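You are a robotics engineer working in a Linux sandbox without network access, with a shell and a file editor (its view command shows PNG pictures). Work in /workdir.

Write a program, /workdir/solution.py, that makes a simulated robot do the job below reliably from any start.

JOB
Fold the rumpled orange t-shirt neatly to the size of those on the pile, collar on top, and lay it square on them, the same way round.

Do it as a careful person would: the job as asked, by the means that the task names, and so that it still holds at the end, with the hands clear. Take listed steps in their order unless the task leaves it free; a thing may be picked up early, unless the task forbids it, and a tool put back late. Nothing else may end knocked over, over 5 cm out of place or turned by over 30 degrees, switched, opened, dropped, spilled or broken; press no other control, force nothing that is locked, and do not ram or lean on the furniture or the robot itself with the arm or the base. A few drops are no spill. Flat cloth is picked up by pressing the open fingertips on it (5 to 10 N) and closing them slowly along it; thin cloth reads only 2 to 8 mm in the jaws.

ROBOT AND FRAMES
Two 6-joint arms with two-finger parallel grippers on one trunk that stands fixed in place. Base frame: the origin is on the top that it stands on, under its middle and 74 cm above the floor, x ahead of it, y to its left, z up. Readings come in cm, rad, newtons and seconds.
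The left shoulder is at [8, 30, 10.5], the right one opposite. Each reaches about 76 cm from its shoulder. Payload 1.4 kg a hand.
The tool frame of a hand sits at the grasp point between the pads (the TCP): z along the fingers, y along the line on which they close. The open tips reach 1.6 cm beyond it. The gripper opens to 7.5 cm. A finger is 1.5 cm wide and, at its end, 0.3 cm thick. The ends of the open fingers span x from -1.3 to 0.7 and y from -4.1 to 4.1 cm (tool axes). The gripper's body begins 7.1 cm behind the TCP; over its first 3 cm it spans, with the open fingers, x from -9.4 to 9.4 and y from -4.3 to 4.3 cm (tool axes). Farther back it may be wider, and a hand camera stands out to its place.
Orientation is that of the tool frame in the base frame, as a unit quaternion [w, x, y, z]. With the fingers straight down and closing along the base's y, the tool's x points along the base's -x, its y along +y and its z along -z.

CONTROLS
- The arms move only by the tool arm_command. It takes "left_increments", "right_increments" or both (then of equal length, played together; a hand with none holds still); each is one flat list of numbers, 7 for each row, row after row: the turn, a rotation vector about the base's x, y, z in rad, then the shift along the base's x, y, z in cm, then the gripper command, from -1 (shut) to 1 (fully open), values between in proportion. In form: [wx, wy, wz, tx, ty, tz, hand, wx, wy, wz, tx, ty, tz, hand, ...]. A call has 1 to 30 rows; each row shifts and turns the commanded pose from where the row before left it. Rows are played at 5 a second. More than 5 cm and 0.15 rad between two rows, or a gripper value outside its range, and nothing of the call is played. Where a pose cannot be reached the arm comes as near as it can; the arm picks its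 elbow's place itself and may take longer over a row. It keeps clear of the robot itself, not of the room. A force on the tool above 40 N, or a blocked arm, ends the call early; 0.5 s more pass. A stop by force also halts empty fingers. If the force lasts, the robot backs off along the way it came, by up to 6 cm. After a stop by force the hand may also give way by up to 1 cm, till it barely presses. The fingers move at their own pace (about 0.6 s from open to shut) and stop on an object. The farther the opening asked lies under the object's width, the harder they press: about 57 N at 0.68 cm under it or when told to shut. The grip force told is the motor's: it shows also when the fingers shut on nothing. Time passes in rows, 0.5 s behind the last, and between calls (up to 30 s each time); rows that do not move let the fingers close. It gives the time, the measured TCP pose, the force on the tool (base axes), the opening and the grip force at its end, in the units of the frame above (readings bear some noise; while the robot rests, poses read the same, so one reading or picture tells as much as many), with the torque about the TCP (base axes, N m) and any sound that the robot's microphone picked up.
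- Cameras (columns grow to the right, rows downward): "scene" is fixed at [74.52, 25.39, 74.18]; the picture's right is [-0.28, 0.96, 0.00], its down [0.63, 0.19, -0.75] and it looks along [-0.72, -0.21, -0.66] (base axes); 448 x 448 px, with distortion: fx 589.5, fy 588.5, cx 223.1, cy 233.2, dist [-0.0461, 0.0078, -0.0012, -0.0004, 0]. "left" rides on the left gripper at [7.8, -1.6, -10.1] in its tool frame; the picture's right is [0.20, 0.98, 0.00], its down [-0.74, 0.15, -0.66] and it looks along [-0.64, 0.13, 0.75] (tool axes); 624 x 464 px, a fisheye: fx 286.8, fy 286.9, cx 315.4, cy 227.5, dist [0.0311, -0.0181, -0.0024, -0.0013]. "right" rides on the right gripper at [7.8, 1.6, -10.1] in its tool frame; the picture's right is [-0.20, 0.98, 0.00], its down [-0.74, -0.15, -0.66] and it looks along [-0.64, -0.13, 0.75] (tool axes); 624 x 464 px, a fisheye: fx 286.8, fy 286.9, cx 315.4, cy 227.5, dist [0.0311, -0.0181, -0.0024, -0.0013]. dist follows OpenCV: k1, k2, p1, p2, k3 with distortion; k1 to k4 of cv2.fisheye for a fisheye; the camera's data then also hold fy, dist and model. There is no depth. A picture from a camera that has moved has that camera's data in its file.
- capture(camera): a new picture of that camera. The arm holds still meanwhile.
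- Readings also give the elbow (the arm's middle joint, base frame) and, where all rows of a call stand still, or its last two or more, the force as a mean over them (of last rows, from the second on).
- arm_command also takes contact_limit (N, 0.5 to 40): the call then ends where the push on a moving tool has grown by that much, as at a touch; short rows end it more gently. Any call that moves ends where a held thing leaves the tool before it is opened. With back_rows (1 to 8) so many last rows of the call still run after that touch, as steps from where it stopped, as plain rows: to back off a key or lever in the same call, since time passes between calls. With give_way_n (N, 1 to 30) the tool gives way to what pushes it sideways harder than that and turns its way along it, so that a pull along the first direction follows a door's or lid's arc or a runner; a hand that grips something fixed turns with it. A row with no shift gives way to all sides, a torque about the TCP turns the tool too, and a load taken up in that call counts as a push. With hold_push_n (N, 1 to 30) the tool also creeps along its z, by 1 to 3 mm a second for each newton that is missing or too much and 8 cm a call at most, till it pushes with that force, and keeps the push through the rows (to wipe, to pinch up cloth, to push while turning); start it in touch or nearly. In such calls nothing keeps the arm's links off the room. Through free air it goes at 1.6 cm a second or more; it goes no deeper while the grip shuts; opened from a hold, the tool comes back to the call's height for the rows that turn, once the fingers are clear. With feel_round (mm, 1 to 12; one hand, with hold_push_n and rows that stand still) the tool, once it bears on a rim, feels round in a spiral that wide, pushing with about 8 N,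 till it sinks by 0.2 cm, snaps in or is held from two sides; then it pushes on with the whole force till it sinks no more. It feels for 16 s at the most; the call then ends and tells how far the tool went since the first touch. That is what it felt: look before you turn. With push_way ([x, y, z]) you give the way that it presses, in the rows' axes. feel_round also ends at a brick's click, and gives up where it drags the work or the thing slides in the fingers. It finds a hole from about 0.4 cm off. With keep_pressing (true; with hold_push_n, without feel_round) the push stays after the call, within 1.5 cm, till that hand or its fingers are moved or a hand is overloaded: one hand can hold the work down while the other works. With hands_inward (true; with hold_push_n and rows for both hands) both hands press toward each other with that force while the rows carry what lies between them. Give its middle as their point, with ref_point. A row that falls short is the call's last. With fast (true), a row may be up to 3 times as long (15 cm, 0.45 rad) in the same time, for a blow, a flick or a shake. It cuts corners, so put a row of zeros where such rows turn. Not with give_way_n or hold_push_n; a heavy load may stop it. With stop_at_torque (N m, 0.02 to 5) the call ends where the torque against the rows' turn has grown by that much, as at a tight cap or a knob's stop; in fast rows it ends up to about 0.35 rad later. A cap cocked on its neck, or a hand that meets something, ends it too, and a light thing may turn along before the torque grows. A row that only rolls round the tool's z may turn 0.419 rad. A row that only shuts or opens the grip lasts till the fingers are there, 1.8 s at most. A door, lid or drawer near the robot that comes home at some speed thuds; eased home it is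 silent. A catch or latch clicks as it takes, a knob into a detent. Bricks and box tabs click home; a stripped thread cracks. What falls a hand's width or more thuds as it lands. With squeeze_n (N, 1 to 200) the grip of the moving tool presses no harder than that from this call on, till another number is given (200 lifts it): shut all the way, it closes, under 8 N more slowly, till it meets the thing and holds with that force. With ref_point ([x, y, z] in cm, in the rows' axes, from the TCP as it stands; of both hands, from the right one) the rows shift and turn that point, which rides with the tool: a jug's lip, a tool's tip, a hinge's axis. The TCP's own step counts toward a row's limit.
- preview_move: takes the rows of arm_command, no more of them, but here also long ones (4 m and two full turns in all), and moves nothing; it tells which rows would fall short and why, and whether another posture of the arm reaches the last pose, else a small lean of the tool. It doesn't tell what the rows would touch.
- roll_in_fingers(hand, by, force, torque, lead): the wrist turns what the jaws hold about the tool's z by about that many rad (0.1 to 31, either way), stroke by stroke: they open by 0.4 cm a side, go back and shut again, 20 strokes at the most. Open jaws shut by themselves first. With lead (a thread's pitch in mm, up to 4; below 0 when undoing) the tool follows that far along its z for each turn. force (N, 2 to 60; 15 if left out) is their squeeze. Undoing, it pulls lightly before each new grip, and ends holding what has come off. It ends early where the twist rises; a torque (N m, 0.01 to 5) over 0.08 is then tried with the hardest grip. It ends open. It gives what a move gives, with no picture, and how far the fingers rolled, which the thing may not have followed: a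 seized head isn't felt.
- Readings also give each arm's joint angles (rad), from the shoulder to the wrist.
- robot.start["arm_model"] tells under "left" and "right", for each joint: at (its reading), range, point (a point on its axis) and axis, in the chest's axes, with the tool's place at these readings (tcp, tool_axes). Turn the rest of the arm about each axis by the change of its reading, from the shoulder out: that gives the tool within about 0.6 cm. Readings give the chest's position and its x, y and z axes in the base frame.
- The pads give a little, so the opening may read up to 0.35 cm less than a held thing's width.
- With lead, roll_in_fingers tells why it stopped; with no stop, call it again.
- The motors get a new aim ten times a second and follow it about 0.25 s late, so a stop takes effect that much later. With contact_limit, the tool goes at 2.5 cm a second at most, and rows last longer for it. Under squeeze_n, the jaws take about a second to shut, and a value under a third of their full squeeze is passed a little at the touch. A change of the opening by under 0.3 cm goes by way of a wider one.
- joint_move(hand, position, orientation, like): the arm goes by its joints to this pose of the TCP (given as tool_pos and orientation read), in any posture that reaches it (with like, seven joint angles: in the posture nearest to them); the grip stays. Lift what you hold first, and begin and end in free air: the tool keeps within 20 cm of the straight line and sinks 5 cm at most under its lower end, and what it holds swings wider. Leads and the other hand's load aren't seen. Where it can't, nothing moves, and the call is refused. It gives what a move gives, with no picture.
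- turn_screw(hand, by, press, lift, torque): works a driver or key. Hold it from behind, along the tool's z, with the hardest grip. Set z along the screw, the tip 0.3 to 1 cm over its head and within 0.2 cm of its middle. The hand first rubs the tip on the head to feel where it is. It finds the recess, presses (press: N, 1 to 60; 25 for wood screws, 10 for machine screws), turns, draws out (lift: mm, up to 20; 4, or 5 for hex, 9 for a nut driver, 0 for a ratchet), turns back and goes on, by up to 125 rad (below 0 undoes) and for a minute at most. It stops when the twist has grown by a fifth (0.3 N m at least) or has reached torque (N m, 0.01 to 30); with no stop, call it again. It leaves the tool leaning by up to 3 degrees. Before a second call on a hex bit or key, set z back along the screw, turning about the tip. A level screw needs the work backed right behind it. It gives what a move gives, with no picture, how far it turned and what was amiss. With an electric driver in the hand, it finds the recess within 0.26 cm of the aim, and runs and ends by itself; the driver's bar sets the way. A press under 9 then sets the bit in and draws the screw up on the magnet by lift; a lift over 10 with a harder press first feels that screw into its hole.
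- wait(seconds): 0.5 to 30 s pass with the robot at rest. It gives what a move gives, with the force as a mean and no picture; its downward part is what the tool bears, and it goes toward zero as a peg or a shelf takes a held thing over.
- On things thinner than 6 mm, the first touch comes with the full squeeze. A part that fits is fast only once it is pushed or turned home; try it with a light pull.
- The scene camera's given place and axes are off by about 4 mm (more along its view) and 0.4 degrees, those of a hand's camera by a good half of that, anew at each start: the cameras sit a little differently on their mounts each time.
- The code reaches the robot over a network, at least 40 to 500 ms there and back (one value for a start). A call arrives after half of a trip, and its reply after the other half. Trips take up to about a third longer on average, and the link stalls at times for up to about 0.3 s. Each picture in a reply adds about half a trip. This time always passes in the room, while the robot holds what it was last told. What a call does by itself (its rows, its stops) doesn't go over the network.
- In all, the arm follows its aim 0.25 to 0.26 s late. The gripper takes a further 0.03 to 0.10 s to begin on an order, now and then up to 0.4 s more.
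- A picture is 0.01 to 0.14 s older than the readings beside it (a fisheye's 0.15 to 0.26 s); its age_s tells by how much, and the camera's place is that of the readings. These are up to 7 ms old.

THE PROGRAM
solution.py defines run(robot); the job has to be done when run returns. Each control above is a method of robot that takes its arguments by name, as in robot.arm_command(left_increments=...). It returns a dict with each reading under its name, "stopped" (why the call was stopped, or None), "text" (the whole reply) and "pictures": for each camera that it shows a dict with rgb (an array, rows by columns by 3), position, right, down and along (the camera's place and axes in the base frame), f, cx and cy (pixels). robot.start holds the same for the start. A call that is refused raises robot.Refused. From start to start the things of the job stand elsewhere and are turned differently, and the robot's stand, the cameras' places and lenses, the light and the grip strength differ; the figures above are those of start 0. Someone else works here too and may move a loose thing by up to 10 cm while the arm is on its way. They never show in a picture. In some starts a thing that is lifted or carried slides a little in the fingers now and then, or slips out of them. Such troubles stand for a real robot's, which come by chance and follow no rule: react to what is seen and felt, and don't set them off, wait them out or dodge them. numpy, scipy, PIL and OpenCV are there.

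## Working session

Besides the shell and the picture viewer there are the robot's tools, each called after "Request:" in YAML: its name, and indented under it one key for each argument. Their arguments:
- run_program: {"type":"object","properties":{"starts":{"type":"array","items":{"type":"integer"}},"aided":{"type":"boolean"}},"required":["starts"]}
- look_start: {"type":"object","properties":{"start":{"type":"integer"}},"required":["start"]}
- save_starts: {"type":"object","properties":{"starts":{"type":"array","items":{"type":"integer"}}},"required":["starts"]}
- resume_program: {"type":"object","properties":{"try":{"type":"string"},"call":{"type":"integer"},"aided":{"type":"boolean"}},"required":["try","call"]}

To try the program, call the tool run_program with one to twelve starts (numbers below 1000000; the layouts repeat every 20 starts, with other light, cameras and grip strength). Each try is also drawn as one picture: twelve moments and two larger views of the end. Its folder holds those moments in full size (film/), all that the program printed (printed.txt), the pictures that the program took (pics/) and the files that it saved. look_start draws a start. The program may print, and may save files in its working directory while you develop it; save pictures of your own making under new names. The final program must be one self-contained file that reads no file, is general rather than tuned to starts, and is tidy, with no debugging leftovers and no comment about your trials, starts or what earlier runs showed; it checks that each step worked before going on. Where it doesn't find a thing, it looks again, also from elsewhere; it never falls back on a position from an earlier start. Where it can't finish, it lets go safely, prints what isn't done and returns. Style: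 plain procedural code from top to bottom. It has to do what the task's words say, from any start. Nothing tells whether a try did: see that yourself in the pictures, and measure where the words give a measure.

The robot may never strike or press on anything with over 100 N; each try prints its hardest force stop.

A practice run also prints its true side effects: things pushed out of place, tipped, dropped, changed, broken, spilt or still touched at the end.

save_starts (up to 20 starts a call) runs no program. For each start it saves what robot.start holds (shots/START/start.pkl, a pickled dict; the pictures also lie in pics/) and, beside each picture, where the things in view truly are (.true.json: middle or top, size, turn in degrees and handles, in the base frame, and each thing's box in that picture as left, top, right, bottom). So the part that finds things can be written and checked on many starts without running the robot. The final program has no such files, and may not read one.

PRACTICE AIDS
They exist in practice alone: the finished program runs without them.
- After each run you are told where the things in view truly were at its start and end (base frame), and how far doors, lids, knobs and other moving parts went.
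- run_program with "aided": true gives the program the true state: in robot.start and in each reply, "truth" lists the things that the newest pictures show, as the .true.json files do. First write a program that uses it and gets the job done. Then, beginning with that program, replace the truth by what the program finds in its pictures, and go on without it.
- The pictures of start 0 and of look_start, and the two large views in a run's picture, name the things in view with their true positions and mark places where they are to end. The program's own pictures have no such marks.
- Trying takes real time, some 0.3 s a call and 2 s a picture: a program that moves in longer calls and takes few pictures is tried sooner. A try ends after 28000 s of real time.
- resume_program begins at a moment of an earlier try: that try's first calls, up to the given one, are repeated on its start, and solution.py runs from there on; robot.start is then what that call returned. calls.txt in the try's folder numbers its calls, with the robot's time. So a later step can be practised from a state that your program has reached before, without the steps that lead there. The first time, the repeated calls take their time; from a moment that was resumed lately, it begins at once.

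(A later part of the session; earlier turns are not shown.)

View /workdir/pics/t.png

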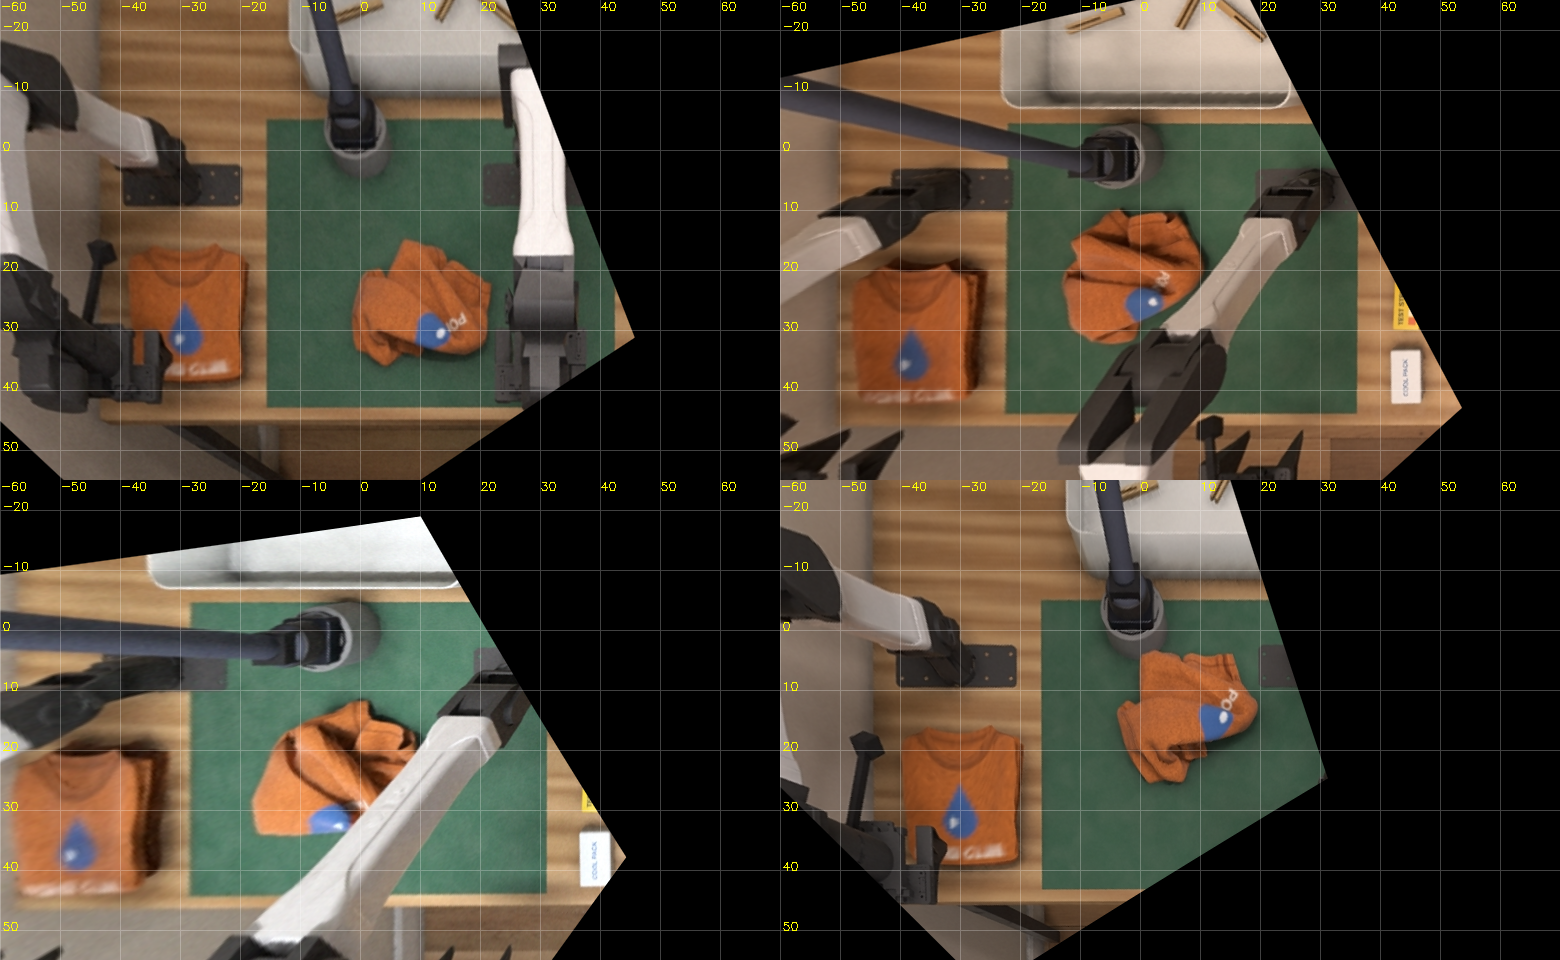

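```bash
cd /workdir; cat > solution.py <<'E'
import numpy as np, time, json, pickle
from scipy.spatial.transform import Rotation as Rot

def quat(q): return Rot.from_quat([q[1],q[2],q[3],q[0]]).as_matrix()
DOWN=np.diag([-1.,1,-1])
def rz(a): return Rot.from_euler('z',a,degrees=True).as_matrix()
def ry(a): return Rot.from_euler('y',a,degrees=True).as_matrix()
def ori(az,tilt=0,roll=0): return rz(az)@ry(-tilt)@rz(roll)@DOWN

def run(robot):
    s=robot.start
    cmd={h:[np.array(s[h+'_tool_pos']),quat(s[h+'_orientation']),1.0] for h in ('left','right')}
    def move(step=4,hold=0,kw={},**goal):
        n=1
        for h,(p,R,g) in goal.items():
            n=max(n,int(np.ceil(np.linalg.norm(np.array(p)-cmd[h][0])/step)),int(np.ceil(Rot.from_matrix(R@cmd[h][1].T).magnitude()/0.14)))
        a={}
        for h,(p,R,g) in goal.items():
            w=Rot.from_matrix(R@cmd[h][1].T).as_rotvec()/n; d=(np.array(p)-cmd[h][0])/n
            a[h+'_increments']=[*map(float,w),*map(float,d),g]*n+[0,0,0,0,0,0,g]*hold
            cmd[h]=[np.array(p,float),R,g]
        t=time.time(); r=robot.arm_command(**a,**kw)
        print('t',r['clock'],'real',round(time.time()-t,1),r['stopped'],list(r.get('pictures',{})))
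        for h in goal: print('  ',h,cmd[h][0],r[h+'_tool_pos'],r[h+'_ft_force'],r[h+'_finger_gap'],r[h+'_joint angles'])
        return r
    def cap(c):
        t=time.time(); r=robot.capture(camera=c); print('cap',c,r['clock'],round(time.time()-t,1),[x for x in r.get('truth',[]) if x['name']=='orange t-shirt']); return r
    r=move(left=([28,22,25],ori(-40,20),1),right=([28,-12,25],ori(50,20),1))
    print(r['text']); print(r.keys())
    r=cap('scene'); print(r['text']);cap('left');cap('right')
    move(left=([24,12,14],ori(-45,0),1),right=([25,-25,25],ori(50,20),1))
    cap('left')
    move(left=([17.5,18,10],ori(-45,0),1))
    cap('left')
    r=move(left=([17.5,18,2],ori(-45,0),1),step=1)
    cap('left')
    r=move(left=([17.5,18,2],ori(-45,0),-1),hold=4)
    print(r['text'])
    cap('left')
    move(left=([28,10,25],ori(-45,30),-1))
    cap('scene')
    move(left=([32,5,58],ori(-45,80),-1),right=([22,-30,35],ori(60,50),1))
    cap('scene');cap('right');cap('left')
E
```

```text
(no output)
```

Request:
run_program:
  starts: [0]
  aided: true

```text
start 0: the program crashed; ended at 2 s after 2 calls; force stops 0; side effects: none; picture: runs/003_start0/film.png
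truly, at the start (base frame, cm): orange t-shirt middle [25.4, 13.1, 2.4], its own corners (two of the hem, then the upper outer ends) [[24.1, 15.8, 0.1], [23.4, 13.4, 0.1], [28.8, 8.8, 0.1], [17.2, 12.9, 0.7]], the middle of its top edge [31.3, 14.5, 1.0], 23% lying open; folded orange t-shirt middle [28.5, -27.5, 3.1], turned 91.0 degrees; folded orange t-shirt middle [27.5, -27.9, 1.0], turned 89.0 degrees; cool pack middle [36.2, 50.5, 0.8], turned -179.0 degrees; test strip box middle [24.2, 50.7, 0.9], turned 178.0 degrees; blue mailer left inner wall middle [27.6, 61.5, 0.2], turned to 0.0 degrees (shut 90.0, open 0.0); blue mailer left wall top middle [27.6, 65.1, 0.2], turned to 0.0 degrees (shut 90.0, open 0.0); blue mailer left front ear middle [37.0, 69.8, 0.2], turned to -0.0 degrees (shut 90.0, open 0.0); blue mailer left outer wall middle [27.6, 68.8, 0.2], turned to 0.0 degrees (shut 90.0, open 0.0)
truly, at the end (base frame, cm): orange t-shirt middle [25.4, 13.1, 2.4], its own corners (two of the hem, then the upper outer ends) [[24.1, 15.8, 0.1], [23.4, 13.4, 0.1], [28.8, 8.8, 0.1], [17.2, 12.9, 0.7]], the middle of its top edge [31.3, 14.5, 1.0], 23% lying open; folded orange t-shirt middle [28.5, -27.5, 3.1], turned 91.0 degrees; folded orange t-shirt middle [27.5, -27.9, 1.0], turned 89.0 degrees; test strip box middle [24.2, 50.7, 0.9], turned 178.0 degrees; cool pack middle [36.2, 50.5, 0.8], turned -179.0 degrees; pond sample flask middle [12.5, 50.5, 1.0], turned -178.0 degrees
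truly, parts that move: blue mailer left inner wall turns from 90 (shut) to 0 (open) degrees: 0 at the start, 0 to 0 on the way, 0 at the end; blue mailer left wall top turns from 90 (shut) to 0 (open) degrees: 0 at the start, 0 to 0 on the way, 0 at the end; blue mailer left front ear turns from 90 (shut) to 0 (open) degrees: -0 at the start, -0 to -0 on the way, -0 at the end; blue mailer left outer wall turns from 90 (shut) to 0 (open) degrees: 0 at the start, 0 to 0 on the way, 0 at the end
t 2.1 real 1.4 None []
   left [28. 22. 25.] [28.23, 22.17, 24.59] [2.7, 0.8, 0.6] 7.49 [0.319, -0.157, 0.0, 1.464, 1.515, 1.452, -0.347]
   right [ 28. -12.  25.] [28.17, -11.99, 24.43] [-0.3, -0.6, -1.8] 7.49 [0.668, 0.019, 0.0, 1.311, 1.482, 1.497, -0.185]
clock: 2.1
left_tool_pos: [28.23, 22.17, 24.59]
left_orientation: [0.16, 0.331, 0.928, -0.056]
left_ft_force: [2.7, 0.8, 0.6]
left_ft_torque: [-0.01, 0.02, 0.02]
left_finger_gap: 7.49
left_grip_force: 0.0
left_joint angles: [0.319, -0.157, 0.0, 1.464, 1.515, 1.452, -0.347]
left_elbow: [3.98, 30.7, 36.58]
right_tool_pos: [28.17, -11.99, 24.43]
right_orientation: [0.15, -0.413, 0.895, 0.074]
right_ft_force: [-0.3, -0.6, -1.8]
right_ft_torque: [0.02, -0.04, -0.01]
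right_finger_gap: 7.49
right_grip_force: 0.0
right_joint angles: [0.668, 0.019, 0.0, 1.311, 1.482, 1.497, -0.185]
right_elbow: [8.01, -28.41, 36.92]
left joints allow a turn about the tool's z of: [1.745, -2.618]
right joints allow a turn about the tool's z of: [2.443, -1.92]
chest position: [-0.01, -0.02, 10.51]
chest axes: [[1.0, 0.0, 0.0], [0.0, 1.0, 0.0], [0.0, 0.0, 1.0]]
dict_keys(['stopped', 'text', 'clock', 'left_tool_pos', 'left_orientation', 'left_ft_force', 'left_ft_torque', 'left_finger_gap', 'left_grip_force', 'left_joint angles', 'left_elbow', 'right_tool_pos', 'right_orientation', 'right_ft_force', 'right_ft_torque', 'right_finger_gap', 'right_grip_force', 'right_joint angles', 'right_elbow', "left joints allow a turn about the tool's z of", "right joints allow a turn about the tool's z of", 'chest position', 'chest axes', 'truth', 'pictures'])
Traceback (most recent call last):
  File "solution.py", line 30, in run
    r=cap('scene'); print(r['text']);cap('left');cap('right')
  File "solution.py", line 27, in cap
    t=time.time(); r=robot.capture(camera=c); print('cap',c,r['clock'],round(time.time()-t,1),[x for x in r.get('truth',[]) if x['name']=='orange t-shirt']); return r
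                                                            ~^^^^^^^^^
KeyError: 'clock'
```

```bash
cd /workdir; sed -i "s/print('cap',c,r\['clock'\],/print('cap',c,/; s/    print(r\['text'\]); print(r.keys())//" solution.py
```

```text
(no output)
```

Request:
run_program:
  starts: [0]
  aided: true

```text
start 0: the program ran to its end; ended at 14 s after 18 calls; force stops 0; side effects: none; picture: runs/004_start0/film.png
truly, at the start (base frame, cm): orange t-shirt middle [25.4, 13.1, 2.4], its own corners (two of the hem, then the upper outer ends) [[24.1, 15.8, 0.1], [23.4, 13.4, 0.1], [28.8, 8.8, 0.1], [17.2, 12.9, 0.7]], the middle of its top edge [31.3, 14.5, 1.0], 23% lying open; folded orange t-shirt middle [28.5, -27.5, 3.1], turned 91.0 degrees; folded orange t-shirt middle [27.5, -27.9, 1.0], turned 89.0 degrees; cool pack middle [36.2, 50.5, 0.8], turned -179.0 degrees; test strip box middle [24.2, 50.7, 0.9], turned 178.0 degrees; blue mailer left inner wall middle [27.6, 61.5, 0.2], turned to 0.0 degrees (shut 90.0, open 0.0); blue mailer left wall top middle [27.6, 65.1, 0.2], turned to 0.0 degrees (shut 90.0, open 0.0); blue mailer left front ear middle [37.0, 69.8, 0.2], turned to -0.0 degrees (shut 90.0, open 0.0); blue mailer left outer wall middle [27.6, 68.8, 0.2], turned to 0.0 degrees (shut 90.0, open 0.0)
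truly, at the end (base frame, cm): orange t-shirt middle [25.4, 13.1, 2.4], its own corners (two of the hem, then the upper outer ends) [[24.1, 15.8, 0.1], [23.4, 13.4, 0.1], [28.8, 8.8, 0.1], [17.2, 12.9, 0.7]], the middle of its top edge [31.3, 14.5, 1.0], 23% lying open; folded orange t-shirt middle [28.5, -27.5, 3.1], turned 91.0 degrees; folded orange t-shirt middle [27.5, -27.9, 1.0], turned 89.0 degrees
truly, parts that move: blue mailer left inner wall turns from 90 (shut) to 0 (open) degrees: 0 at the start, 0 to 0 on the way, 0 at the end; blue mailer left wall top turns from 90 (shut) to 0 (open) degrees: 0 at the start, 0 to 0 on the way, 0 at the end; blue mailer left front ear turns from 90 (shut) to 0 (open) degrees: -0 at the start, -0 to -0 on the way, -0 at the end; blue mailer left outer wall turns from 90 (shut) to 0 (open) degrees: 0 at the start, 0 to 0 on the way, 0 at the end
, -0.096]
left_elbow: [0.48, 34.31, 35.3]
right_tool_pos: [26.57, -19.82, 24.9]
right_orientation: [0.161, -0.416, 0.892, 0.07]
right_ft_force: [0.7, 1.5, 2.1]
right_mean force: [1.28, 1.72, 2.19]
right_ft_torque: [-0.04, -0.04, -0.05]
right_finger_gap: 7.49
right_grip_force: 0.0
right_joint angles: [0.436, -0.185, 0.0, 1.475, 1.525, 1.433, -0.414]
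right_elbow: [3.42, -31.19, 36.5]
left joints allow a turn about the tool's z of: [2.094, -2.443]
chest position: [-0.01, -0.02, 10.51]
chest axes: [[1.0, 0.0, 0.0], [0.0, 1.0, 0.0], [0.0, 0.0, 1.0]]
cap left 1.6 [{'name': 'orange t-shirt', 'centre': [25.4, 13.1, 2.4], 'corners': [[36.2, 8.4, 0.1], [23.4, 25.1, 2.7], [14.5, 20.0, 1.2], [25.6, 2.4, 1.1]], 'top_z': 6.8, 'own_corners': [[24.1, 15.8, 0.1], [23.4, 13.4, 0.1], [28.8, 8.8, 0.1], [17.2, 12.9, 0.7]], 'lies_open': 0.23, 'neck': [31.3, 14.5, 1.0]}]
t 12.3 real 1.7 None []
   left [28. 10. 25.] [29.07, 12.56, 30.02] [-3.3, 0.5, -5.7] 0.0 [0.618, -0.115, 0.0, 1.262, 1.389, 1.487, -0.12]
cap scene 1.0 [{'name': 'orange t-shirt', 'centre': [25.4, 13.1, 2.4], 'corners': [[36.2, 8.4, 0.1], [23.4, 25.1, 2.7], [14.5, 20.0, 1.2], [25.6, 2.4, 1.1]], 'top_z': 6.8, 'own_corners': [[24.1, 15.8, 0.1], [23.4, 13.4, 0.1], [28.8, 8.8, 0.1], [17.2, 12.9, 0.7]], 'lies_open': 0.23, 'neck': [31.3, 14.5, 1.0]}]
t 13.6 real 1.1 None []
   left [32.  5. 58.] [29.93, 11.38, 37.32] [-3.0, 2.1, -6.7] 0.0 [0.614, -0.028, 0.0, 0.902, 1.47, 1.461, -0.099]
   right [ 22. -30.  35.] [26.0, -20.52, 26.18] [0.5, 1.9, 0.2] 7.49 [0.375, -0.248, 0.0, 1.477, 1.525, 1.36, -0.475]
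cap scene 1.0 [{'name': 'orange t-shirt', 'centre': [25.4, 13.1, 2.4], 'corners': [[36.2, 8.4, 0.1], [23.4, 25.1, 2.7], [14.5, 20.0, 1.2], [25.6, 2.4, 1.1]], 'top_z': 6.8, 'own_corners': [[24.1, 15.8, 0.1], [23.4, 13.4, 0.1], [28.8, 8.8, 0.1], [17.2, 12.9, 0.7]], 'lies_open': 0.23, 'neck': [31.3, 14.5, 1.0]}]
cap right 1.9 [{'name': 'orange t-shirt', 'centre': [25.4, 13.1, 2.4], 'corners': [[36.2, 8.4, 0.1], [23.4, 25.1, 2.7], [14.5, 20.0, 1.2], [25.6, 2.4, 1.1]], 'top_z': 6.8, 'own_corners': [[24.1, 15.8, 0.1], [23.4, 13.4, 0.1], [28.8, 8.8, 0.1], [17.2, 12.9, 0.7]], 'lies_open': 0.23, 'neck': [31.3, 14.5, 1.0]}]
cap left 1.7 [{'name': 'orange t-shirt', 'centre': [25.4, 13.1, 2.4], 'corners': [[36.2, 8.4, 0.1], [23.4, 25.1, 2.7], [14.5, 20.0, 1.2], [25.6, 2.4, 1.1]], 'top_z': 6.8, 'own_corners': [[24.1, 15.8, 0.1], [23.4, 13.4, 0.1], [28.8, 8.8, 0.1], [17.2, 12.9, 0.7]], 'lies_open': 0.23, 'neck': [31.3, 14.5, 1.0]}]
```

```bash
cd /workdir; ls runs/004_start0 runs/004_start0/*/; cat runs/004_start0/calls.txt | cut -c1-150
```

```text
runs/004_start0:
calls.txt
film
film.png
pics
printed.txt
solution.py

runs/004_start0/film/:
00_0s.png
01_0s.png
02_2s.png
03_2s.png
04_8s.png
05_8s.png
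06_12s.png
07_12s.png
08_14s.png
09_14s.png
10_14s.png
11_14s.png

runs/004_start0/pics/:
000_left.json
000_left.png
000_right.json
000_right.png
000_scene.json
000_scene.png
002_scene.json
002_scene.png
003_left.json
003_left.png
004_right.json
004_right.png
006_left.json
006_left.png
008_left.json
008_left.png
011_left.json
011_left.png
013_left.json
013_left.png
015_scene.json
015_scene.png
017_scene.json
017_scene.png
018_right.json
018_right.png
019_left.json
019_left.png
1 2.1 s arm_command
2 2.2 s capture
3 2.4 s capture
4 2.6 s capture
5 3.9 s arm_command
6 4.0 s capture
7 5.3 s arm_command
8 5.5 s capture
9 7.6 s arm_command
10 7.7 s capture
11 10.0 s arm_command
12 10.2 s capture
13 12.3 s arm_command
14 12.4 s capture
15 13.6 s arm_command
16 13.7 s capture
17 13.9 s capture
18 14.1 s capture
```

```bash
cd /workdir; grep -E "^t |^   " runs/004_start0/printed.txt; sed -n 4,12p runs/004_start0/printed.txt | cut -c1-300; cat > dev/mont.py <<'E'
import sys,cv2,numpy as np,os
def mont(files,out,cols=3,w=520):
    ims=[]
    for f in files:
        im=cv2.imread(f) if isinstance(f,str) else f
        im=cv2.resize(im,(w,int(im.shape[0]*w/im.shape[1])),interpolation=cv2.INTER_AREA if w<im.shape[1] else cv2.INTER_CUBIC)
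        if isinstance(f,str):
            p=f.split('/'); lab=(p[1].split('_start')[-1]+' ' if len(p)>2 else '')+os.path.basename(f)[:-4]
            cv2.putText(im,lab,(4,14),0,.45,(255,255,0),1)
        ims.append(im)
    rows=[]
    for i in range(0,len(ims),cols):
        r=ims[i:i+cols]; h=max(x.shape[0] for x in r)
        r=[np.pad(x,((0,h-x.shape[0]),(0,0),(0,0))) for x in r]+[np.zeros((h,w,3),'u1')]*(cols-len(r))
        rows.append(np.hstack(r))
    cv2.imwrite(out,np.vstack(rows))
if __name__=='__main__': mont(sys.argv[3:],'pics/t.png',int(sys.argv[1]),int(sys.argv[2]))
E
python3 dev/mont.py 3 520 runs/004_start0/pics/{003_left,004_right,006_left,008_left,011_left,013_left}.png
```

```text
t 2.1 real 1.6 None []
   left [28. 22. 25.] [28.25, 22.18, 24.58] [0.2, 1.2, -2.7] 7.49 [0.318, -0.157, 0.0, 1.464, 1.517, 1.452, -0.351]
   right [ 28. -12.  25.] [28.18, -11.94, 24.43] [1.3, 0.8, 0.3] 7.49 [0.672, 0.019, 0.0, 1.311, 1.48, 1.501, -0.18]
t 3.9 real 1.1 None []
   left [24. 12. 14.] [24.95, 14.59, 17.3] [-0.7, 1.0, 1.0] 7.49 [0.689, -0.016, 0.0, 1.635, 1.419, 1.56, -0.075]
   right [ 25. -25.  25.] [26.59, -19.79, 24.92] [1.8, 2.2, 2.5] 7.49 [0.436, -0.185, 0.0, 1.473, 1.525, 1.433, -0.414]
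t 5.3 real 0.8 None []
   left [17.5 18.  10. ] [18.52, 20.32, 12.78] [0.8, -1.4, 1.5] 7.49 [0.672, -0.349, 0.0, 2.089, 1.316, 1.559, -0.091]
t 7.6 real 1.3 None []
   left [17.5 18.   2. ] [18.52, 20.41, 7.39] [-0.1, -1.0, 1.8] 7.49 [0.668, -0.351, 0.0, 2.304, 1.096, 1.559, -0.093]
t 10.0 real 1.5 None []
   left [17.5 18.   2. ] [18.52, 20.4, 7.31] [0.1, -0.1, 0.9] 0.0 [0.668, -0.347, 0.0, 2.306, 1.094, 1.559, -0.096]
t 12.3 real 1.7 None []
   left [28. 10. 25.] [29.07, 12.56, 30.02] [-3.3, 0.5, -5.7] 0.0 [0.618, -0.115, 0.0, 1.262, 1.389, 1.487, -0.12]
t 13.6 real 1.1 None []
   left [32.  5. 58.] [29.93, 11.38, 37.32] [-3.0, 2.1, -6.7] 0.0 [0.614, -0.028, 0.0, 0.902, 1.47, 1.461, -0.099]
   right [ 22. -30.  35.] [26.0, -20.52, 26.18] [0.5, 1.9, 0.2] 7.49 [0.375, -0.248, 0.0, 1.477, 1.525, 1.36, -0.475]
cap scene 1.0 [{'name': 'orange t-shirt', 'centre': [25.4, 13.1, 2.4], 'corners': [[36.2, 8.4, 0.1], [23.4, 25.1, 2.7], [14.5, 20.0, 1.2], [25.6, 2.4, 1.1]], 'top_z': 6.8, 'own_corners': [[24.1, 15.8, 0.1], [23.4, 13.4, 0.1], [28.8, 8.8, 0.1], [17.2, 12.9, 0.7]], 'lies_open': 0.23, 'neck': [31.3, 14
taken
cap left 1.3 [{'name': 'orange t-shirt', 'centre': [25.4, 13.1, 2.4], 'corners': [[36.2, 8.4, 0.1], [23.4, 25.1, 2.7], [14.5, 20.0, 1.2], [25.6, 2.4, 1.1]], 'top_z': 6.8, 'own_corners': [[24.1, 15.8, 0.1], [23.4, 13.4, 0.1], [28.8, 8.8, 0.1], [17.2, 12.9, 0.7]], 'lies_open': 0.23, 'neck': [31.3, 14.
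cap right 1.6 [{'name': 'orange t-shirt', 'centre': [25.4, 13.1, 2.4], 'corners': [[36.2, 8.4, 0.1], [23.4, 25.1, 2.7], [14.5, 20.0, 1.2], [25.6, 2.4, 1.1]], 'top_z': 6.8, 'own_corners': [[24.1, 15.8, 0.1], [23.4, 13.4, 0.1], [28.8, 8.8, 0.1], [17.2, 12.9, 0.7]], 'lies_open': 0.23, 'neck': [31.3, 14
t 3.9 real 1.1 None []
   left [24. 12. 14.] [24.95, 14.59, 17.3] [-0.7, 1.0, 1.0] 7.49 [0.689, -0.016, 0.0, 1.635, 1.419, 1.56, -0.075]
   right [ 25. -25.  25.] [26.59, -19.79, 24.92] [1.8, 2.2, 2.5] 7.49 [0.436, -0.185, 0.0, 1.473, 1.525, 1.433, -0.414]
cap left 1.5 [{'name': 'orange t-shirt', 'centre': [25.4, 13.1, 2.4], 'corners': [[36.2, 8.4, 0.1], [23.4, 25.1, 2.7], [14.5, 20.0, 1.2], [25.6, 2.4, 1.1]], 'top_z': 6.8, 'own_corners': [[24.1, 15.8, 0.1], [23.4, 13.4, 0.1], [28.8, 8.8, 0.1], [17.2, 12.9, 0.7]], 'lies_open': 0.23, 'neck': [31.3, 14.
t 5.3 real 0.8 None []
```

View /workdir/pics/t.png

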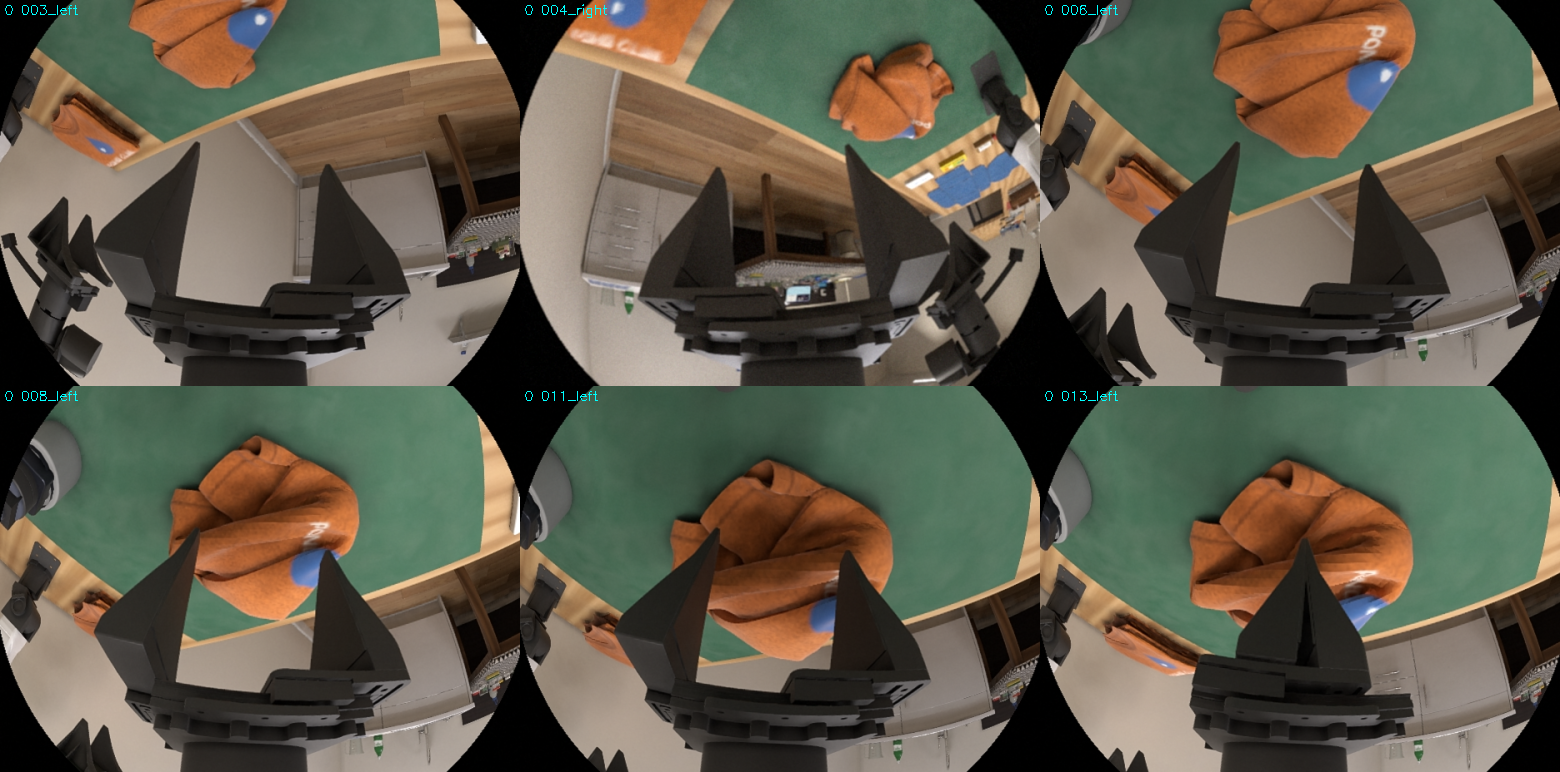

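```bash
cd /workdir; python3 -c "
import pickle,numpy as np
for i in (0,5):
  for h in ('left','right'):
    m=pickle.load(open(f'shots/{i}/start.pkl','rb'))['arm_model'][h]
    P=np.array(m['point']);A=np.array(m['axis']);q=m['at'];T=np.array(m['tool_axes']);tcp=np.array(m['tcp'])
    n=A[1]; r=np.cross(n,[0,0,1])
    u=P[3]-P[1];f=P[4]-P[3]
    el=lambda v:np.arctan2(v[2],v@r)
    W=P[5]+A[5]*((P[6]-P[5])@A[5])
    w=W-P[4]
    print(np.linalg.norm(u),np.linalg.norm(f),np.linalg.norm(w),el(u)+q[1],el(f)+q[1]+q[3],el(w)+q[1]+q[3]+q[4],el(T[2])+q[1]+q[3]+q[4],T@(tcp-W),w@n)
"
```

```text
26.404306466938305 25.222198556033927 7.394600421696158 1.5710921878596125 1.8108044917529864 1.571309340332737 1.5708142586906717 [ 4.40141351e+00 -1.16742966e-03  1.66328234e+01] -0.0005029156109205843
26.3990321792296 25.223681333223354 7.40349592371389 1.5708318349945312 1.811281322770624 1.571531973254681 1.570891088956369 [4.40267420e+00 5.78612907e-03 1.66286419e+01] -0.005440349462638201
26.401534046339048 25.226630769882846 7.397387865172768 1.5710273218208646 1.81102592395858 1.5715820432867924 1.5709779234830092 [ 4.40685525e+00 -1.03528999e-03  1.66283097e+01] -0.0013109999999963585
26.397943101688814 25.23412174021517 7.401292682761994 1.5710071355240167 1.81117873310913 1.5702435891137865 1.570723222017241 [ 4.40538195e+00 -4.98891029e-03  1.66359454e+01] 0.0018921192929784098
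```

```bash
cd /workdir; cat > dev/kin.py <<'E'
import numpy as np
import cv2
from scipy import ndimage as ndi
from scipy.optimize import least_squares
from scipy.spatial.transform import Rotation as Rot

HANDS = ("left", "right")
SIDE = {"left": 1, "right": -1}
UP = np.array([0.0, 0.0, 1.0])
DOWN = np.diag([-1.0, 1.0, -1.0])
UPPER, FORE, WRIST, FORE_BEND = 26.4, 25.225, 7.4, 1.811
TCP_FROM_WRIST = np.array([4.4, 0.0, 16.63])
LOW = np.array([-2.58, -1.536, 0.035, -1.536, 0.035, -2.059])
HIGH = np.array([3.02, 2.059, 3.054, 1.536, 3.107, 2.059])


def unit(v):
    v = np.asarray(v, float)
    return v / max(np.linalg.norm(v), 1e-9)


def spin(axis, degrees):
    return Rot.from_euler(axis, degrees, degrees=True).as_matrix()


def heading(v):
    return float(np.degrees(np.arctan2(v[1], v[0])))


def foot(hand):
    return np.array([6.0, 30.0 * SIDE[hand], 10.5])


def joints_for(hand, pos, rot):
    """Joint angles that put the tool at a pose, or None when it is out of reach."""
    wrist = np.asarray(pos, float) - rot @ TCP_FROM_WRIST - foot(hand)
    yaw = np.arctan2(wrist[1], wrist[0])
    out = np.array([np.cos(yaw), np.sin(yaw), 0.0])
    across = np.array([-out[1], out[0], 0.0])
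    along = rot[:, 2]
    pitch = np.arctan2(along[2], along @ out)
    r = wrist @ out - 2.0 - WRIST * np.cos(pitch)
    z = wrist[2] - WRIST * np.sin(pitch)
    cos_bend = (r * r + z * z - UPPER ** 2 - FORE ** 2) / (2 * UPPER * FORE)
    if abs(cos_bend) > 1:
        return None
    bend = np.arccos(cos_bend)
    upper = np.arctan2(z, r) + np.arctan2(FORE * np.sin(bend), UPPER + FORE * cos_bend)
    q1 = np.pi / 2 - upper
    q2 = FORE_BEND - q1 - (upper - bend)
    q3 = np.pi / 2 - q1 - q2 - pitch
    q4 = np.pi / 2 + SIDE[hand] * np.arcsin(np.clip(along @ across, -1, 1))
    level = np.sin(pitch) * out - np.cos(pitch) * UP
    q5 = SIDE[hand] * np.arctan2(rot[:, 1] @ level, rot[:, 0] @ level)
    return np.array([-SIDE[hand] * yaw, q1, q2, q3, q4, q5])


def chain(hand, q):
    """Shoulder, elbow, two wrist points and TCP for these joint angles, and the tool's axes."""
    s = SIDE[hand]
    out = np.array([np.cos(q[0]), -s * np.sin(q[0]), 0.0])
    pitches = (np.pi / 2 - q[1], FORE_BEND - q[1] - q[2], np.pi / 2 - q[1] - q[2] - q[3])
    points = [foot(hand) + 2.0 * out]
    for length, pitch in zip((UPPER, FORE, WRIST), pitches):
        points.append(points[-1] + length * (np.cos(pitch) * out + np.sin(pitch) * UP))
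    rot = (Rot.from_euler("ZYX", [-s * q[0], -pitches[2] - np.pi / 2, s * (q[4] - np.pi / 2)])
           * Rot.from_euler("z", s * q[5])).as_matrix() @ DOWN
    return np.array(points + [points[-1] + rot @ TCP_FROM_WRIST]), rot


def slack(q):
    """How far the joints are from their nearest stop (rad); negative when beyond it."""
    return -9.0 if q is None else float(min((q - LOW).min(), (HIGH - q).min(), q[2] - 0.4))


def matrix(quat):
    return Rot.from_quat([quat[1], quat[2], quat[3], quat[0]]).as_matrix()
E
python3 -c "
import sys; sys.path.insert(0,'dev')
from kin import *
np.set_printoptions(precision=3,suppress=True)
for h,p,o,j in [('left',[28.23, 22.17, 24.59],[0.16, 0.331, 0.928, -0.056],[0.319, -0.157, 1.464, 1.515, 1.452, -0.347]),('right',[26.57, -19.82, 24.9],[0.161, -0.416, 0.892, 0.07],[0.436, -0.185, 1.475, 1.525, 1.433, -0.414])]:
    q=joints_for(h,p,matrix(o)); print(q,j); P,R=chain(h,q); print(P[-1],P[1],abs(R-matrix(o)).max())
# feasible tilt range by radius and height
for z in (1,5,10,15,20,25,30,40,50,60,70):
    row=[]
    for r in (12,16,20,25,30,35,40,45,50,55,60,65,70):
        ok=[t for t in range(-60,150,3) if slack(joints_for('left',[6+r,30,z],spin('y',-t)@DOWN))>0.04]
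        row.append(f'{r}:{min(ok)}..{max(ok)}' if ok else f'{r}:-')
    print(z,' '.join(row))
"
```

```text
[ 0.319 -0.159  1.466  1.515  1.453 -0.348] [0.319, -0.157, 1.464, 1.515, 1.452, -0.347]
[28.23 22.17 24.59] [ 3.93  30.683 36.567] 1.6653345369377348e-16
[ 0.436 -0.184  1.473  1.527  1.432 -0.414] [0.436, -0.185, 1.475, 1.525, 1.433, -0.414]
[ 26.57 -19.82  24.9 ] [  3.442 -31.192  36.456] 1.6653345369377348e-16
1 12:-60..42 16:-54..48 20:-45..48 25:-36..54 30:-27..63 35:-18..75 40:-12..78 45:-3..81 50:9..87 55:21..90 60:33..96 65:45..105 70:57..129
5 12:-51..45 16:-42..54 20:-36..60 25:-27..63 30:-21..69 35:-12..84 40:-6..84 45:3..87 50:12..90 55:24..96 60:36..99 65:45..108 70:60..120
10 12:-24..51 16:-24..60 20:-21..69 25:-15..75 30:-12..78 35:-6..90 40:0..93 45:9..93 50:18..96 55:30..99 60:39..105 65:51..111 70:63..123
15 12:3..57 16:-3..66 20:-3..75 25:-3..87 30:0..90 35:3..99 40:9..99 45:15..99 50:24..102 55:33..105 60:45..111 65:54..117 70:66..126
20 12:21..57 16:15..75 20:12..84 25:9..99 30:9..99 35:12..108 40:18..108 45:24..108 50:33..108 55:42..111 60:51..114 65:60..120 70:72..132
25 12:36..57 16:30..81 20:24..93 25:21..111 30:21..114 35:24..117 40:27..114 45:30..114 50:39..114 55:48..117 60:57..120 65:66..126 70:78..147
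30 12:48..57 16:39..81 20:36..105 25:33..123 30:33..126 35:33..123 40:36..120 45:42..120 50:48..123 55:57..123 60:66..129 65:75..135 70:87..147
40 12:- 16:60..147 20:57..147 25:54..144 30:51..141 35:54..138 40:57..135 45:63..135 50:69..135 55:75..138 60:81..141 65:93..147 70:108..141
50 12:- 16:78..147 20:75..147 25:72..147 30:75..147 35:75..147 40:78..147 45:84..147 50:87..147 55:96..147 60:102..147 65:117..147 70:-
60 12:- 16:129..147 20:99..147 25:99..147 30:99..147 35:99..147 40:102..147 45:105..147 50:111..147 55:120..147 60:- 65:- 70:-
70 12:- 16:129..147 20:123..147 25:120..147 30:123..147 35:123..147 40:129..147 45:135..147 50:- 55:- 60:- 65:- 70:-
```

```bash
cd /workdir; cat > dev/mot0.py <<'E'

import time, json, pickle
np.set_printoptions(precision=2,suppress=True,linewidth=200)
S={}
def log(*a):
    with open('log.txt','a') as f: print(*a,file=f)
def start(robot):
    S['robot']=robot; s=robot.start; S['last']=s
    S['cmd']={h:[np.array(s[h+'_tool_pos'],float),matrix(s[h+'_orientation']),1.0] for h in HANDS}
    S['truth']=s.get('truth'); S['n']=0
def shirt():
    for x in S.get('truth') or []:
        if x['name']=='orange t-shirt': return x
def ori(az,tilt=0,roll=0): return spin('z',az)@spin('y',-tilt)@spin('z',roll)@DOWN
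def nat(h,p,roll=0,tilt=0):
    az=heading(np.array(p)-foot(h))
    for t in sorted(range(-40,150,2),key=lambda t:abs(t-tilt)):
        if slack(joints_for(h,p,ori(az,t,roll)))>0.08: return ori(az,t,roll)
    raise Exception(f'unreachable {h} {p}')
def play(paths,**kw):
    cmd=S['cmd']; n=max(len(p) for p in paths.values()); r=None
    for i in range(0,n,30):
        a={}
        for h,path in paths.items():
            rows=[]
            for k in range(i,min(n,i+30)):
                p,R,g=path[min(k,len(path)-1)]
                if slack(joints_for(h,p,R))<0: log('  !! infeasible',h,k,p,joints_for(h,p,R))
                rows+=[*Rot.from_matrix(R@cmd[h][1].T).as_rotvec(),*(np.array(p)-cmd[h][0]),g]
                cmd[h]=[np.array(p,float),R,g]
            a[h+'_increments']=[float(v) for v in rows]
        t=time.time(); r=S['robot'].arm_command(**a,**kw); S['last']=r; S['n']+=1
        log('#',S['n'],'t',r['clock'],'real',round(time.time()-t,1),'rows',len(rows)//7,r['stopped'],kw,[l for l in r['text'].split('\n') if not l.startswith(('left_','right_','chest','clock','left joints','right joints'))])
        for h in paths: log('    ',h,cmd[h][0],'err',np.array(r[h+'_tool_pos'])-cmd[h][0],np.degrees(Rot.from_matrix(matrix(r[h+'_orientation'])@cmd[h][1].T).as_rotvec()).round(1),'F',r[h+'_ft_force'],'gap',r[h+'_finger_gap'],r[h+'_grip_force'])
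    return r
def move(step=4,hold=0,kw={},joint=False,**goal):
    cmd=S['cmd']; n=1
    goal={h:(cmd[h][0] if p is None else np.array(p,float),cmd[h][1] if R is None else R,cmd[h][2] if g is None else g) for h,(p,R,g) in goal.items()}
    for h,(p,R,g) in goal.items():
        n=max(n,int(np.ceil(np.linalg.norm(p-cmd[h][0])/step)),int(np.ceil(Rot.from_matrix(R@cmd[h][1].T).magnitude()/0.14)))
    if joint: n=int(n*1.4)+1
    paths={}
    for h,(p,R,g) in goal.items():
        p0,R0,_=cmd[h]; w=Rot.from_matrix(R@R0.T).as_rotvec(); path=[]
        for k in range(1,n+1):
            if joint:
                q0,q1=joints_for(h,p0,R0),joints_for(h,p,R); P,Rk=chain(h,q0+(q1-q0)*k/n); path.append((P[-1],Rk,g))
            else: path.append((p0+(p-p0)*k/n,Rot.from_rotvec(w*k/n).as_matrix()@R0,g))
        paths[h]=path+[path[-1]]*hold
    return play(paths,**kw)
def sync(h):
    r=S['last']; S['cmd'][h][:2]=[np.array(r[h+'_tool_pos'],float),matrix(r[h+'_orientation'])]
def grip(n=5,kw={},**goal):
    return play({h:[(S['cmd'][h][0],S['cmd'][h][1],S['cmd'][h][2]+(g-S['cmd'][h][2])*min(1,k/n)) for k in range(1,n+2)] for h,g in goal.items()},**kw)
def cap(*cs):
    for c in cs:
        r=S['robot'].capture(camera=c); S['n']+=1; S['truth']=r.get('truth'); x=shirt()
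        log('#',S['n'],'cap',c,x and {k:x[k] for k in ('own_corners','neck','lies_open','top_z')})
    return r['pictures'][c]
E
cat > dev/e1.py <<'E'

def run(robot):
    start(robot)
    p=[19,18,10]
    move(left=(p,nat('left',p,-60),1),right=([28,-20,22],nat('right',[28,-20,22],30),1),joint=True)
    for i in range(3): move(left=(None,None,None),hold=1)
    cap('left')
    move(left=([19,18,1.8],None,0.3),step=1.5,hold=2)
    cap('left')
    grip(left=-1)
    cap('left')
    move(left=([19,18,10],None,None),step=2)
    cap('left','right')
    p=[32,8,60]
    move(left=(p,nat('left',p,0),None),joint=True,step=3)
    p=[28,-25,30]
    move(right=(p,nat('right',p,70),None),joint=True,step=3)
    cap('scene','right','left')
E
cat dev/kin.py dev/mot0.py dev/e1.py > solution.py
```

```text
(no output)
```

Request:
run_program:
  starts: [0]
  aided: true

```text
start 0: the program ran to its end; ended at 33 s after 17 calls; force stops 0; side effects: club tee is still touched; picture: runs/005_start0/film.png
truly, at the start (base frame, cm): orange t-shirt middle [25.4, 13.1, 2.4], its own corners (two of the hem, then the upper outer ends) [[24.1, 15.8, 0.1], [23.4, 13.4, 0.1], [28.8, 8.8, 0.1], [17.2, 12.9, 0.7]], the middle of its top edge [31.3, 14.5, 1.0], 23% lying open; folded orange t-shirt middle [28.5, -27.5, 3.1], turned 91.0 degrees; folded orange t-shirt middle [27.5, -27.9, 1.0], turned 89.0 degrees; cool pack middle [36.2, 50.5, 0.8], turned -179.0 degrees; test strip box middle [24.2, 50.7, 0.9], turned 178.0 degrees; blue mailer left inner wall middle [27.6, 61.5, 0.2], turned to 0.0 degrees (shut 90.0, open 0.0); blue mailer left wall top middle [27.6, 65.1, 0.2], turned to 0.0 degrees (shut 90.0, open 0.0); blue mailer left front ear middle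 [37.0, 69.8, 0.2], turned to -0.0 degrees (shut 90.0, open 0.0); blue mailer left outer wall middle [27.6, 68.8, 0.2], turned to 0.0 degrees (shut 90.0, open 0.0)
truly, at the end (base frame, cm): orange t-shirt middle [31.4, 6.2, 36.5], its own corners (two of the hem, then the upper outer ends) [[26.3, 11.5, 30.0], [26.2, 1.5, 15.0], [36.3, 8.1, 16.9], [32.2, 6.3, 64.4]], the middle of its top edge [29.5, 13.5, 39.6], 12% lying open; folded orange t-shirt middle [28.5, -27.5, 3.1], turned 91.0 degrees; folded orange t-shirt middle [27.5, -27.9, 1.0], turned 89.0 degrees
truly, parts that move: blue mailer left inner wall turns from 90 (shut) to 0 (open) degrees: 0 at the start, 0 to 0 on the way, 0 at the end; blue mailer left wall top turns from 90 (shut) to 0 (open) degrees: 0 at the start, 0 to 0 on the way, 0 at the end; blue mailer left front ear turns from 90 (shut) to 0 (open) degrees: -0 at the start, -0 to -0 on the way, -0 at the end; blue mailer left outer wall turns from 90 (shut) to 0 (open) degrees: 0 at the start, 0 to 0 on the way, 0 at the end
```

```bash
cd /workdir; R=$(ls -d runs/* | tail -1); ls $R; cat $R/log.txt; python3 dev/mont.py 4 440 $(ls $R/pics/*.png | tail -n +4)
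```

```text
calls.txt
film
film.png
log.txt
pics
printed.txt
solution.py
# 1 t 4.4 real 2.9 rows 19 None {} []
     left [19. 18. 10.] err [-0.05 -0.1   0.  ] [-0.2  0.6  0.7] F [2.8, -1.7, 1.6] gap 7.49 0.0
     right [ 28. -20.  22.] err [0.28 0.1  0.17] [ 0.4 -0.2 -0.6] F [2.2, 1.2, 3.5] gap 7.49 0.0
# 2 t 5.5 real 0.6 rows 2 None {} []
     left [19. 18. 10.] err [-0.06 -0.1   0.  ] [-0.2  0.6  0.7] F [1.2, -1.0, 1.3] gap 7.49 0.1
# 3 t 6.5 real 1.2 rows 2 None {} []
     left [19. 18. 10.] err [-0.06 -0.1   0.  ] [-0.2  0.6  0.7] F [2.2, -1.6, 1.3] gap 7.49 0.1
# 4 t 7.5 real 0.6 rows 2 None {} []
     left [19. 18. 10.] err [-0.07 -0.09  0.  ] [-0.2  0.6  0.6] F [2.0, -2.5, 0.8] gap 7.49 0.1
# 5 cap left {'own_corners': [[24.1, 15.8, 0.1], [23.4, 13.4, 0.1], [28.8, 8.8, 0.1], [17.2, 12.9, 0.7]], 'neck': [31.3, 14.5, 1.0], 'lies_open': 0.23, 'top_z': 6.8}
# 6 t 10.0 real 9.3 rows 8 None {} []
     left [19.  18.   1.8] err [ 0.08 -0.31  0.62] [-0.8  0.1  0.4] F [-1.2, 0.4, 4.8] gap 4.88 0.2
# 7 cap left {'own_corners': [[24.2, 16.0, 0.1], [23.4, 13.4, 0.1], [28.8, 8.8, 0.1], [17.1, 13.1, 0.6]], 'neck': [31.3, 14.5, 1.0], 'lies_open': 0.23, 'top_z': 6.8}
# 8 t 22.3 real 76.0 rows 6 None {} []
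     left [19.  18.   1.8] err [ 0.09 -0.18  0.3 ] [-0.6  0.1 -0.2] F [0.2, -0.4, 1.1] gap 0.3 17.5
# 9 cap left {'own_corners': [[24.0, 16.1, 0.1], [23.4, 13.4, 0.1], [28.8, 8.8, 0.1], [16.8, 12.8, 0.7]], 'neck': [31.3, 14.5, 1.0], 'lies_open': 0.23, 'top_z': 6.8}
# 10 t 24.1 real 13.1 rows 5 None {} []
     left [19. 18. 10.] err [ 0.04 -0.01 -0.26] [ 0.3  0.8 -0.4] F [-1.6, 2.3, -2.6] gap 0.26 17.3
# 11 cap left {'own_corners': [[24.0, 16.1, 0.2], [23.4, 13.4, 0.1], [28.8, 8.8, 0.1], [15.8, 13.6, 7.6]], 'neck': [31.3, 14.5, 1.0], 'lies_open': 0.23, 'top_z': 9.7}
# 12 cap right {'own_corners': [[24.0, 16.1, 0.2], [23.4, 13.4, 0.1], [28.8, 8.8, 0.1], [15.8, 13.6, 7.7]], 'neck': [31.3, 14.5, 1.0], 'lies_open': 0.23, 'top_z': 9.7}
# 13 t 30.4 real 41.9 rows 26 None {} []
     left [32.  8. 60.] err [-0.17 -0.22 -0.78] [ 1.3  1.  -0.7] F [-1.6, 1.8, -6.7] gap 0.26 15.8
# 14 t 32.7 real 13.4 rows 8 None {} []
     right [ 28. -25.  30.] err [ 0.07  0.29 -0.3 ] [0.4 0.7 0.3] F [-0.6, 1.1, -3.3] gap 7.49 0.0
# 15 cap scene {'own_corners': [[28.9, 12.4, 29.9], [25.5, 3.4, 14.9], [36.4, 5.1, 17.0], [32.1, 6.2, 64.5]], 'neck': [31.3, 13.6, 39.5], 'lies_open': 0.11, 'top_z': 65.3}
# 16 cap right {'own_corners': [[27.8, 12.3, 29.9], [25.3, 2.9, 15.0], [36.5, 6.3, 16.9], [32.1, 6.2, 64.5]], 'neck': [30.8, 13.7, 39.6], 'lies_open': 0.12, 'top_z': 65.3}
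# 17 cap left {'own_corners': [[26.8, 11.9, 30.0], [25.7, 2.0, 15.0], [36.4, 7.6, 16.9], [32.2, 6.3, 64.4]], 'neck': [30.0, 13.6, 39.6], 'lies_open': 0.12, 'top_z': 65.3}
```

View /workdir/pics/t.png

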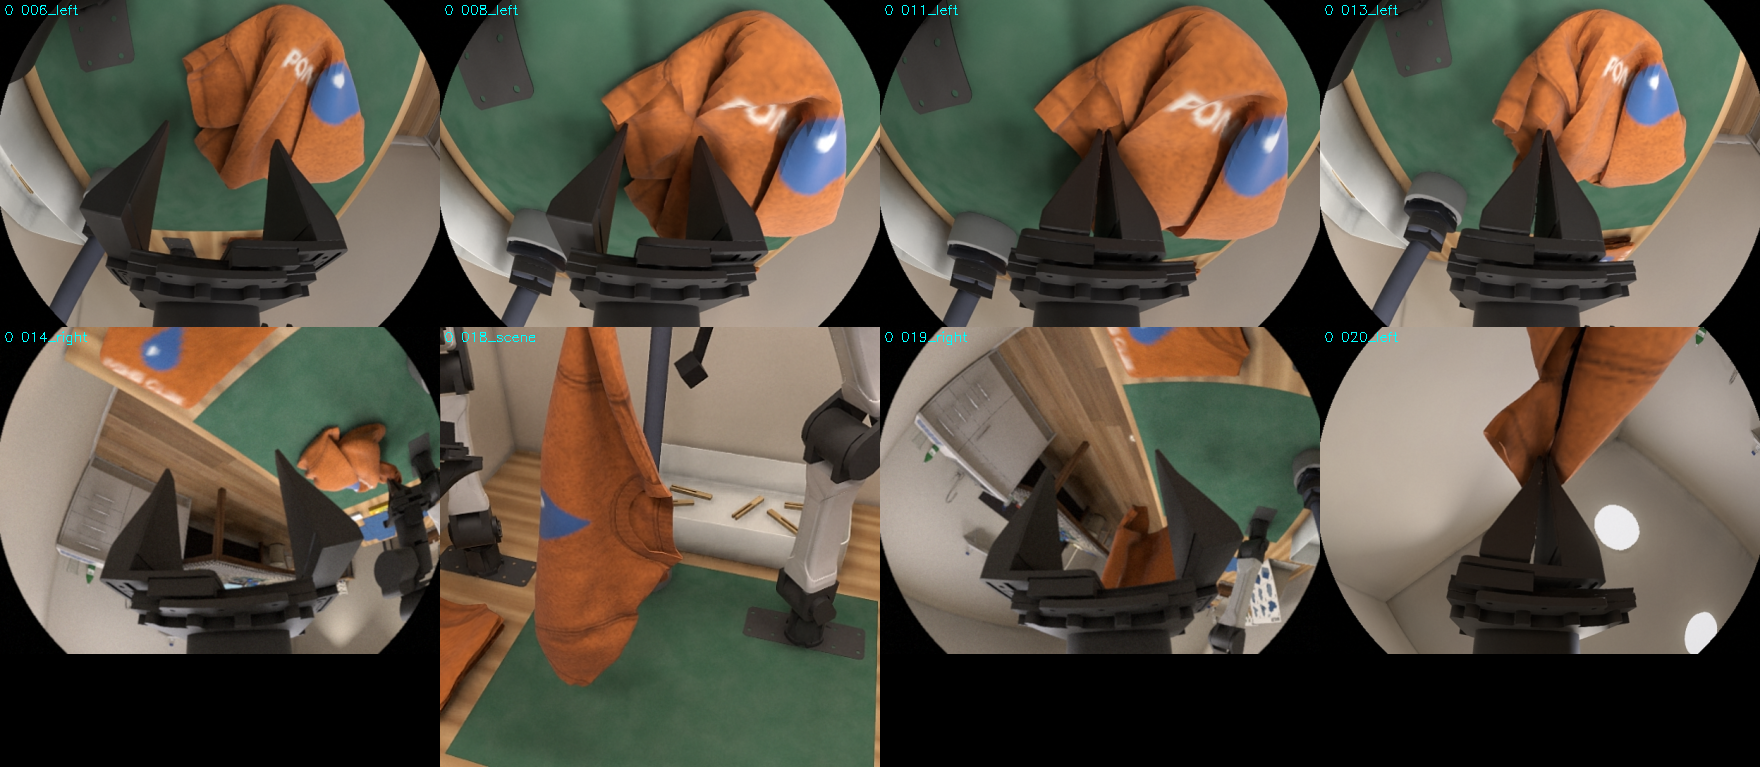

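```bash
cd /workdir; R=runs/005_start0; python3 dev/mont.py 2 850 $R/pics/018_scene.png $R/pics/006_left.png; python3 -c "import mujoco; print(mujoco.__version__)"
```

```text
3.10.0
```

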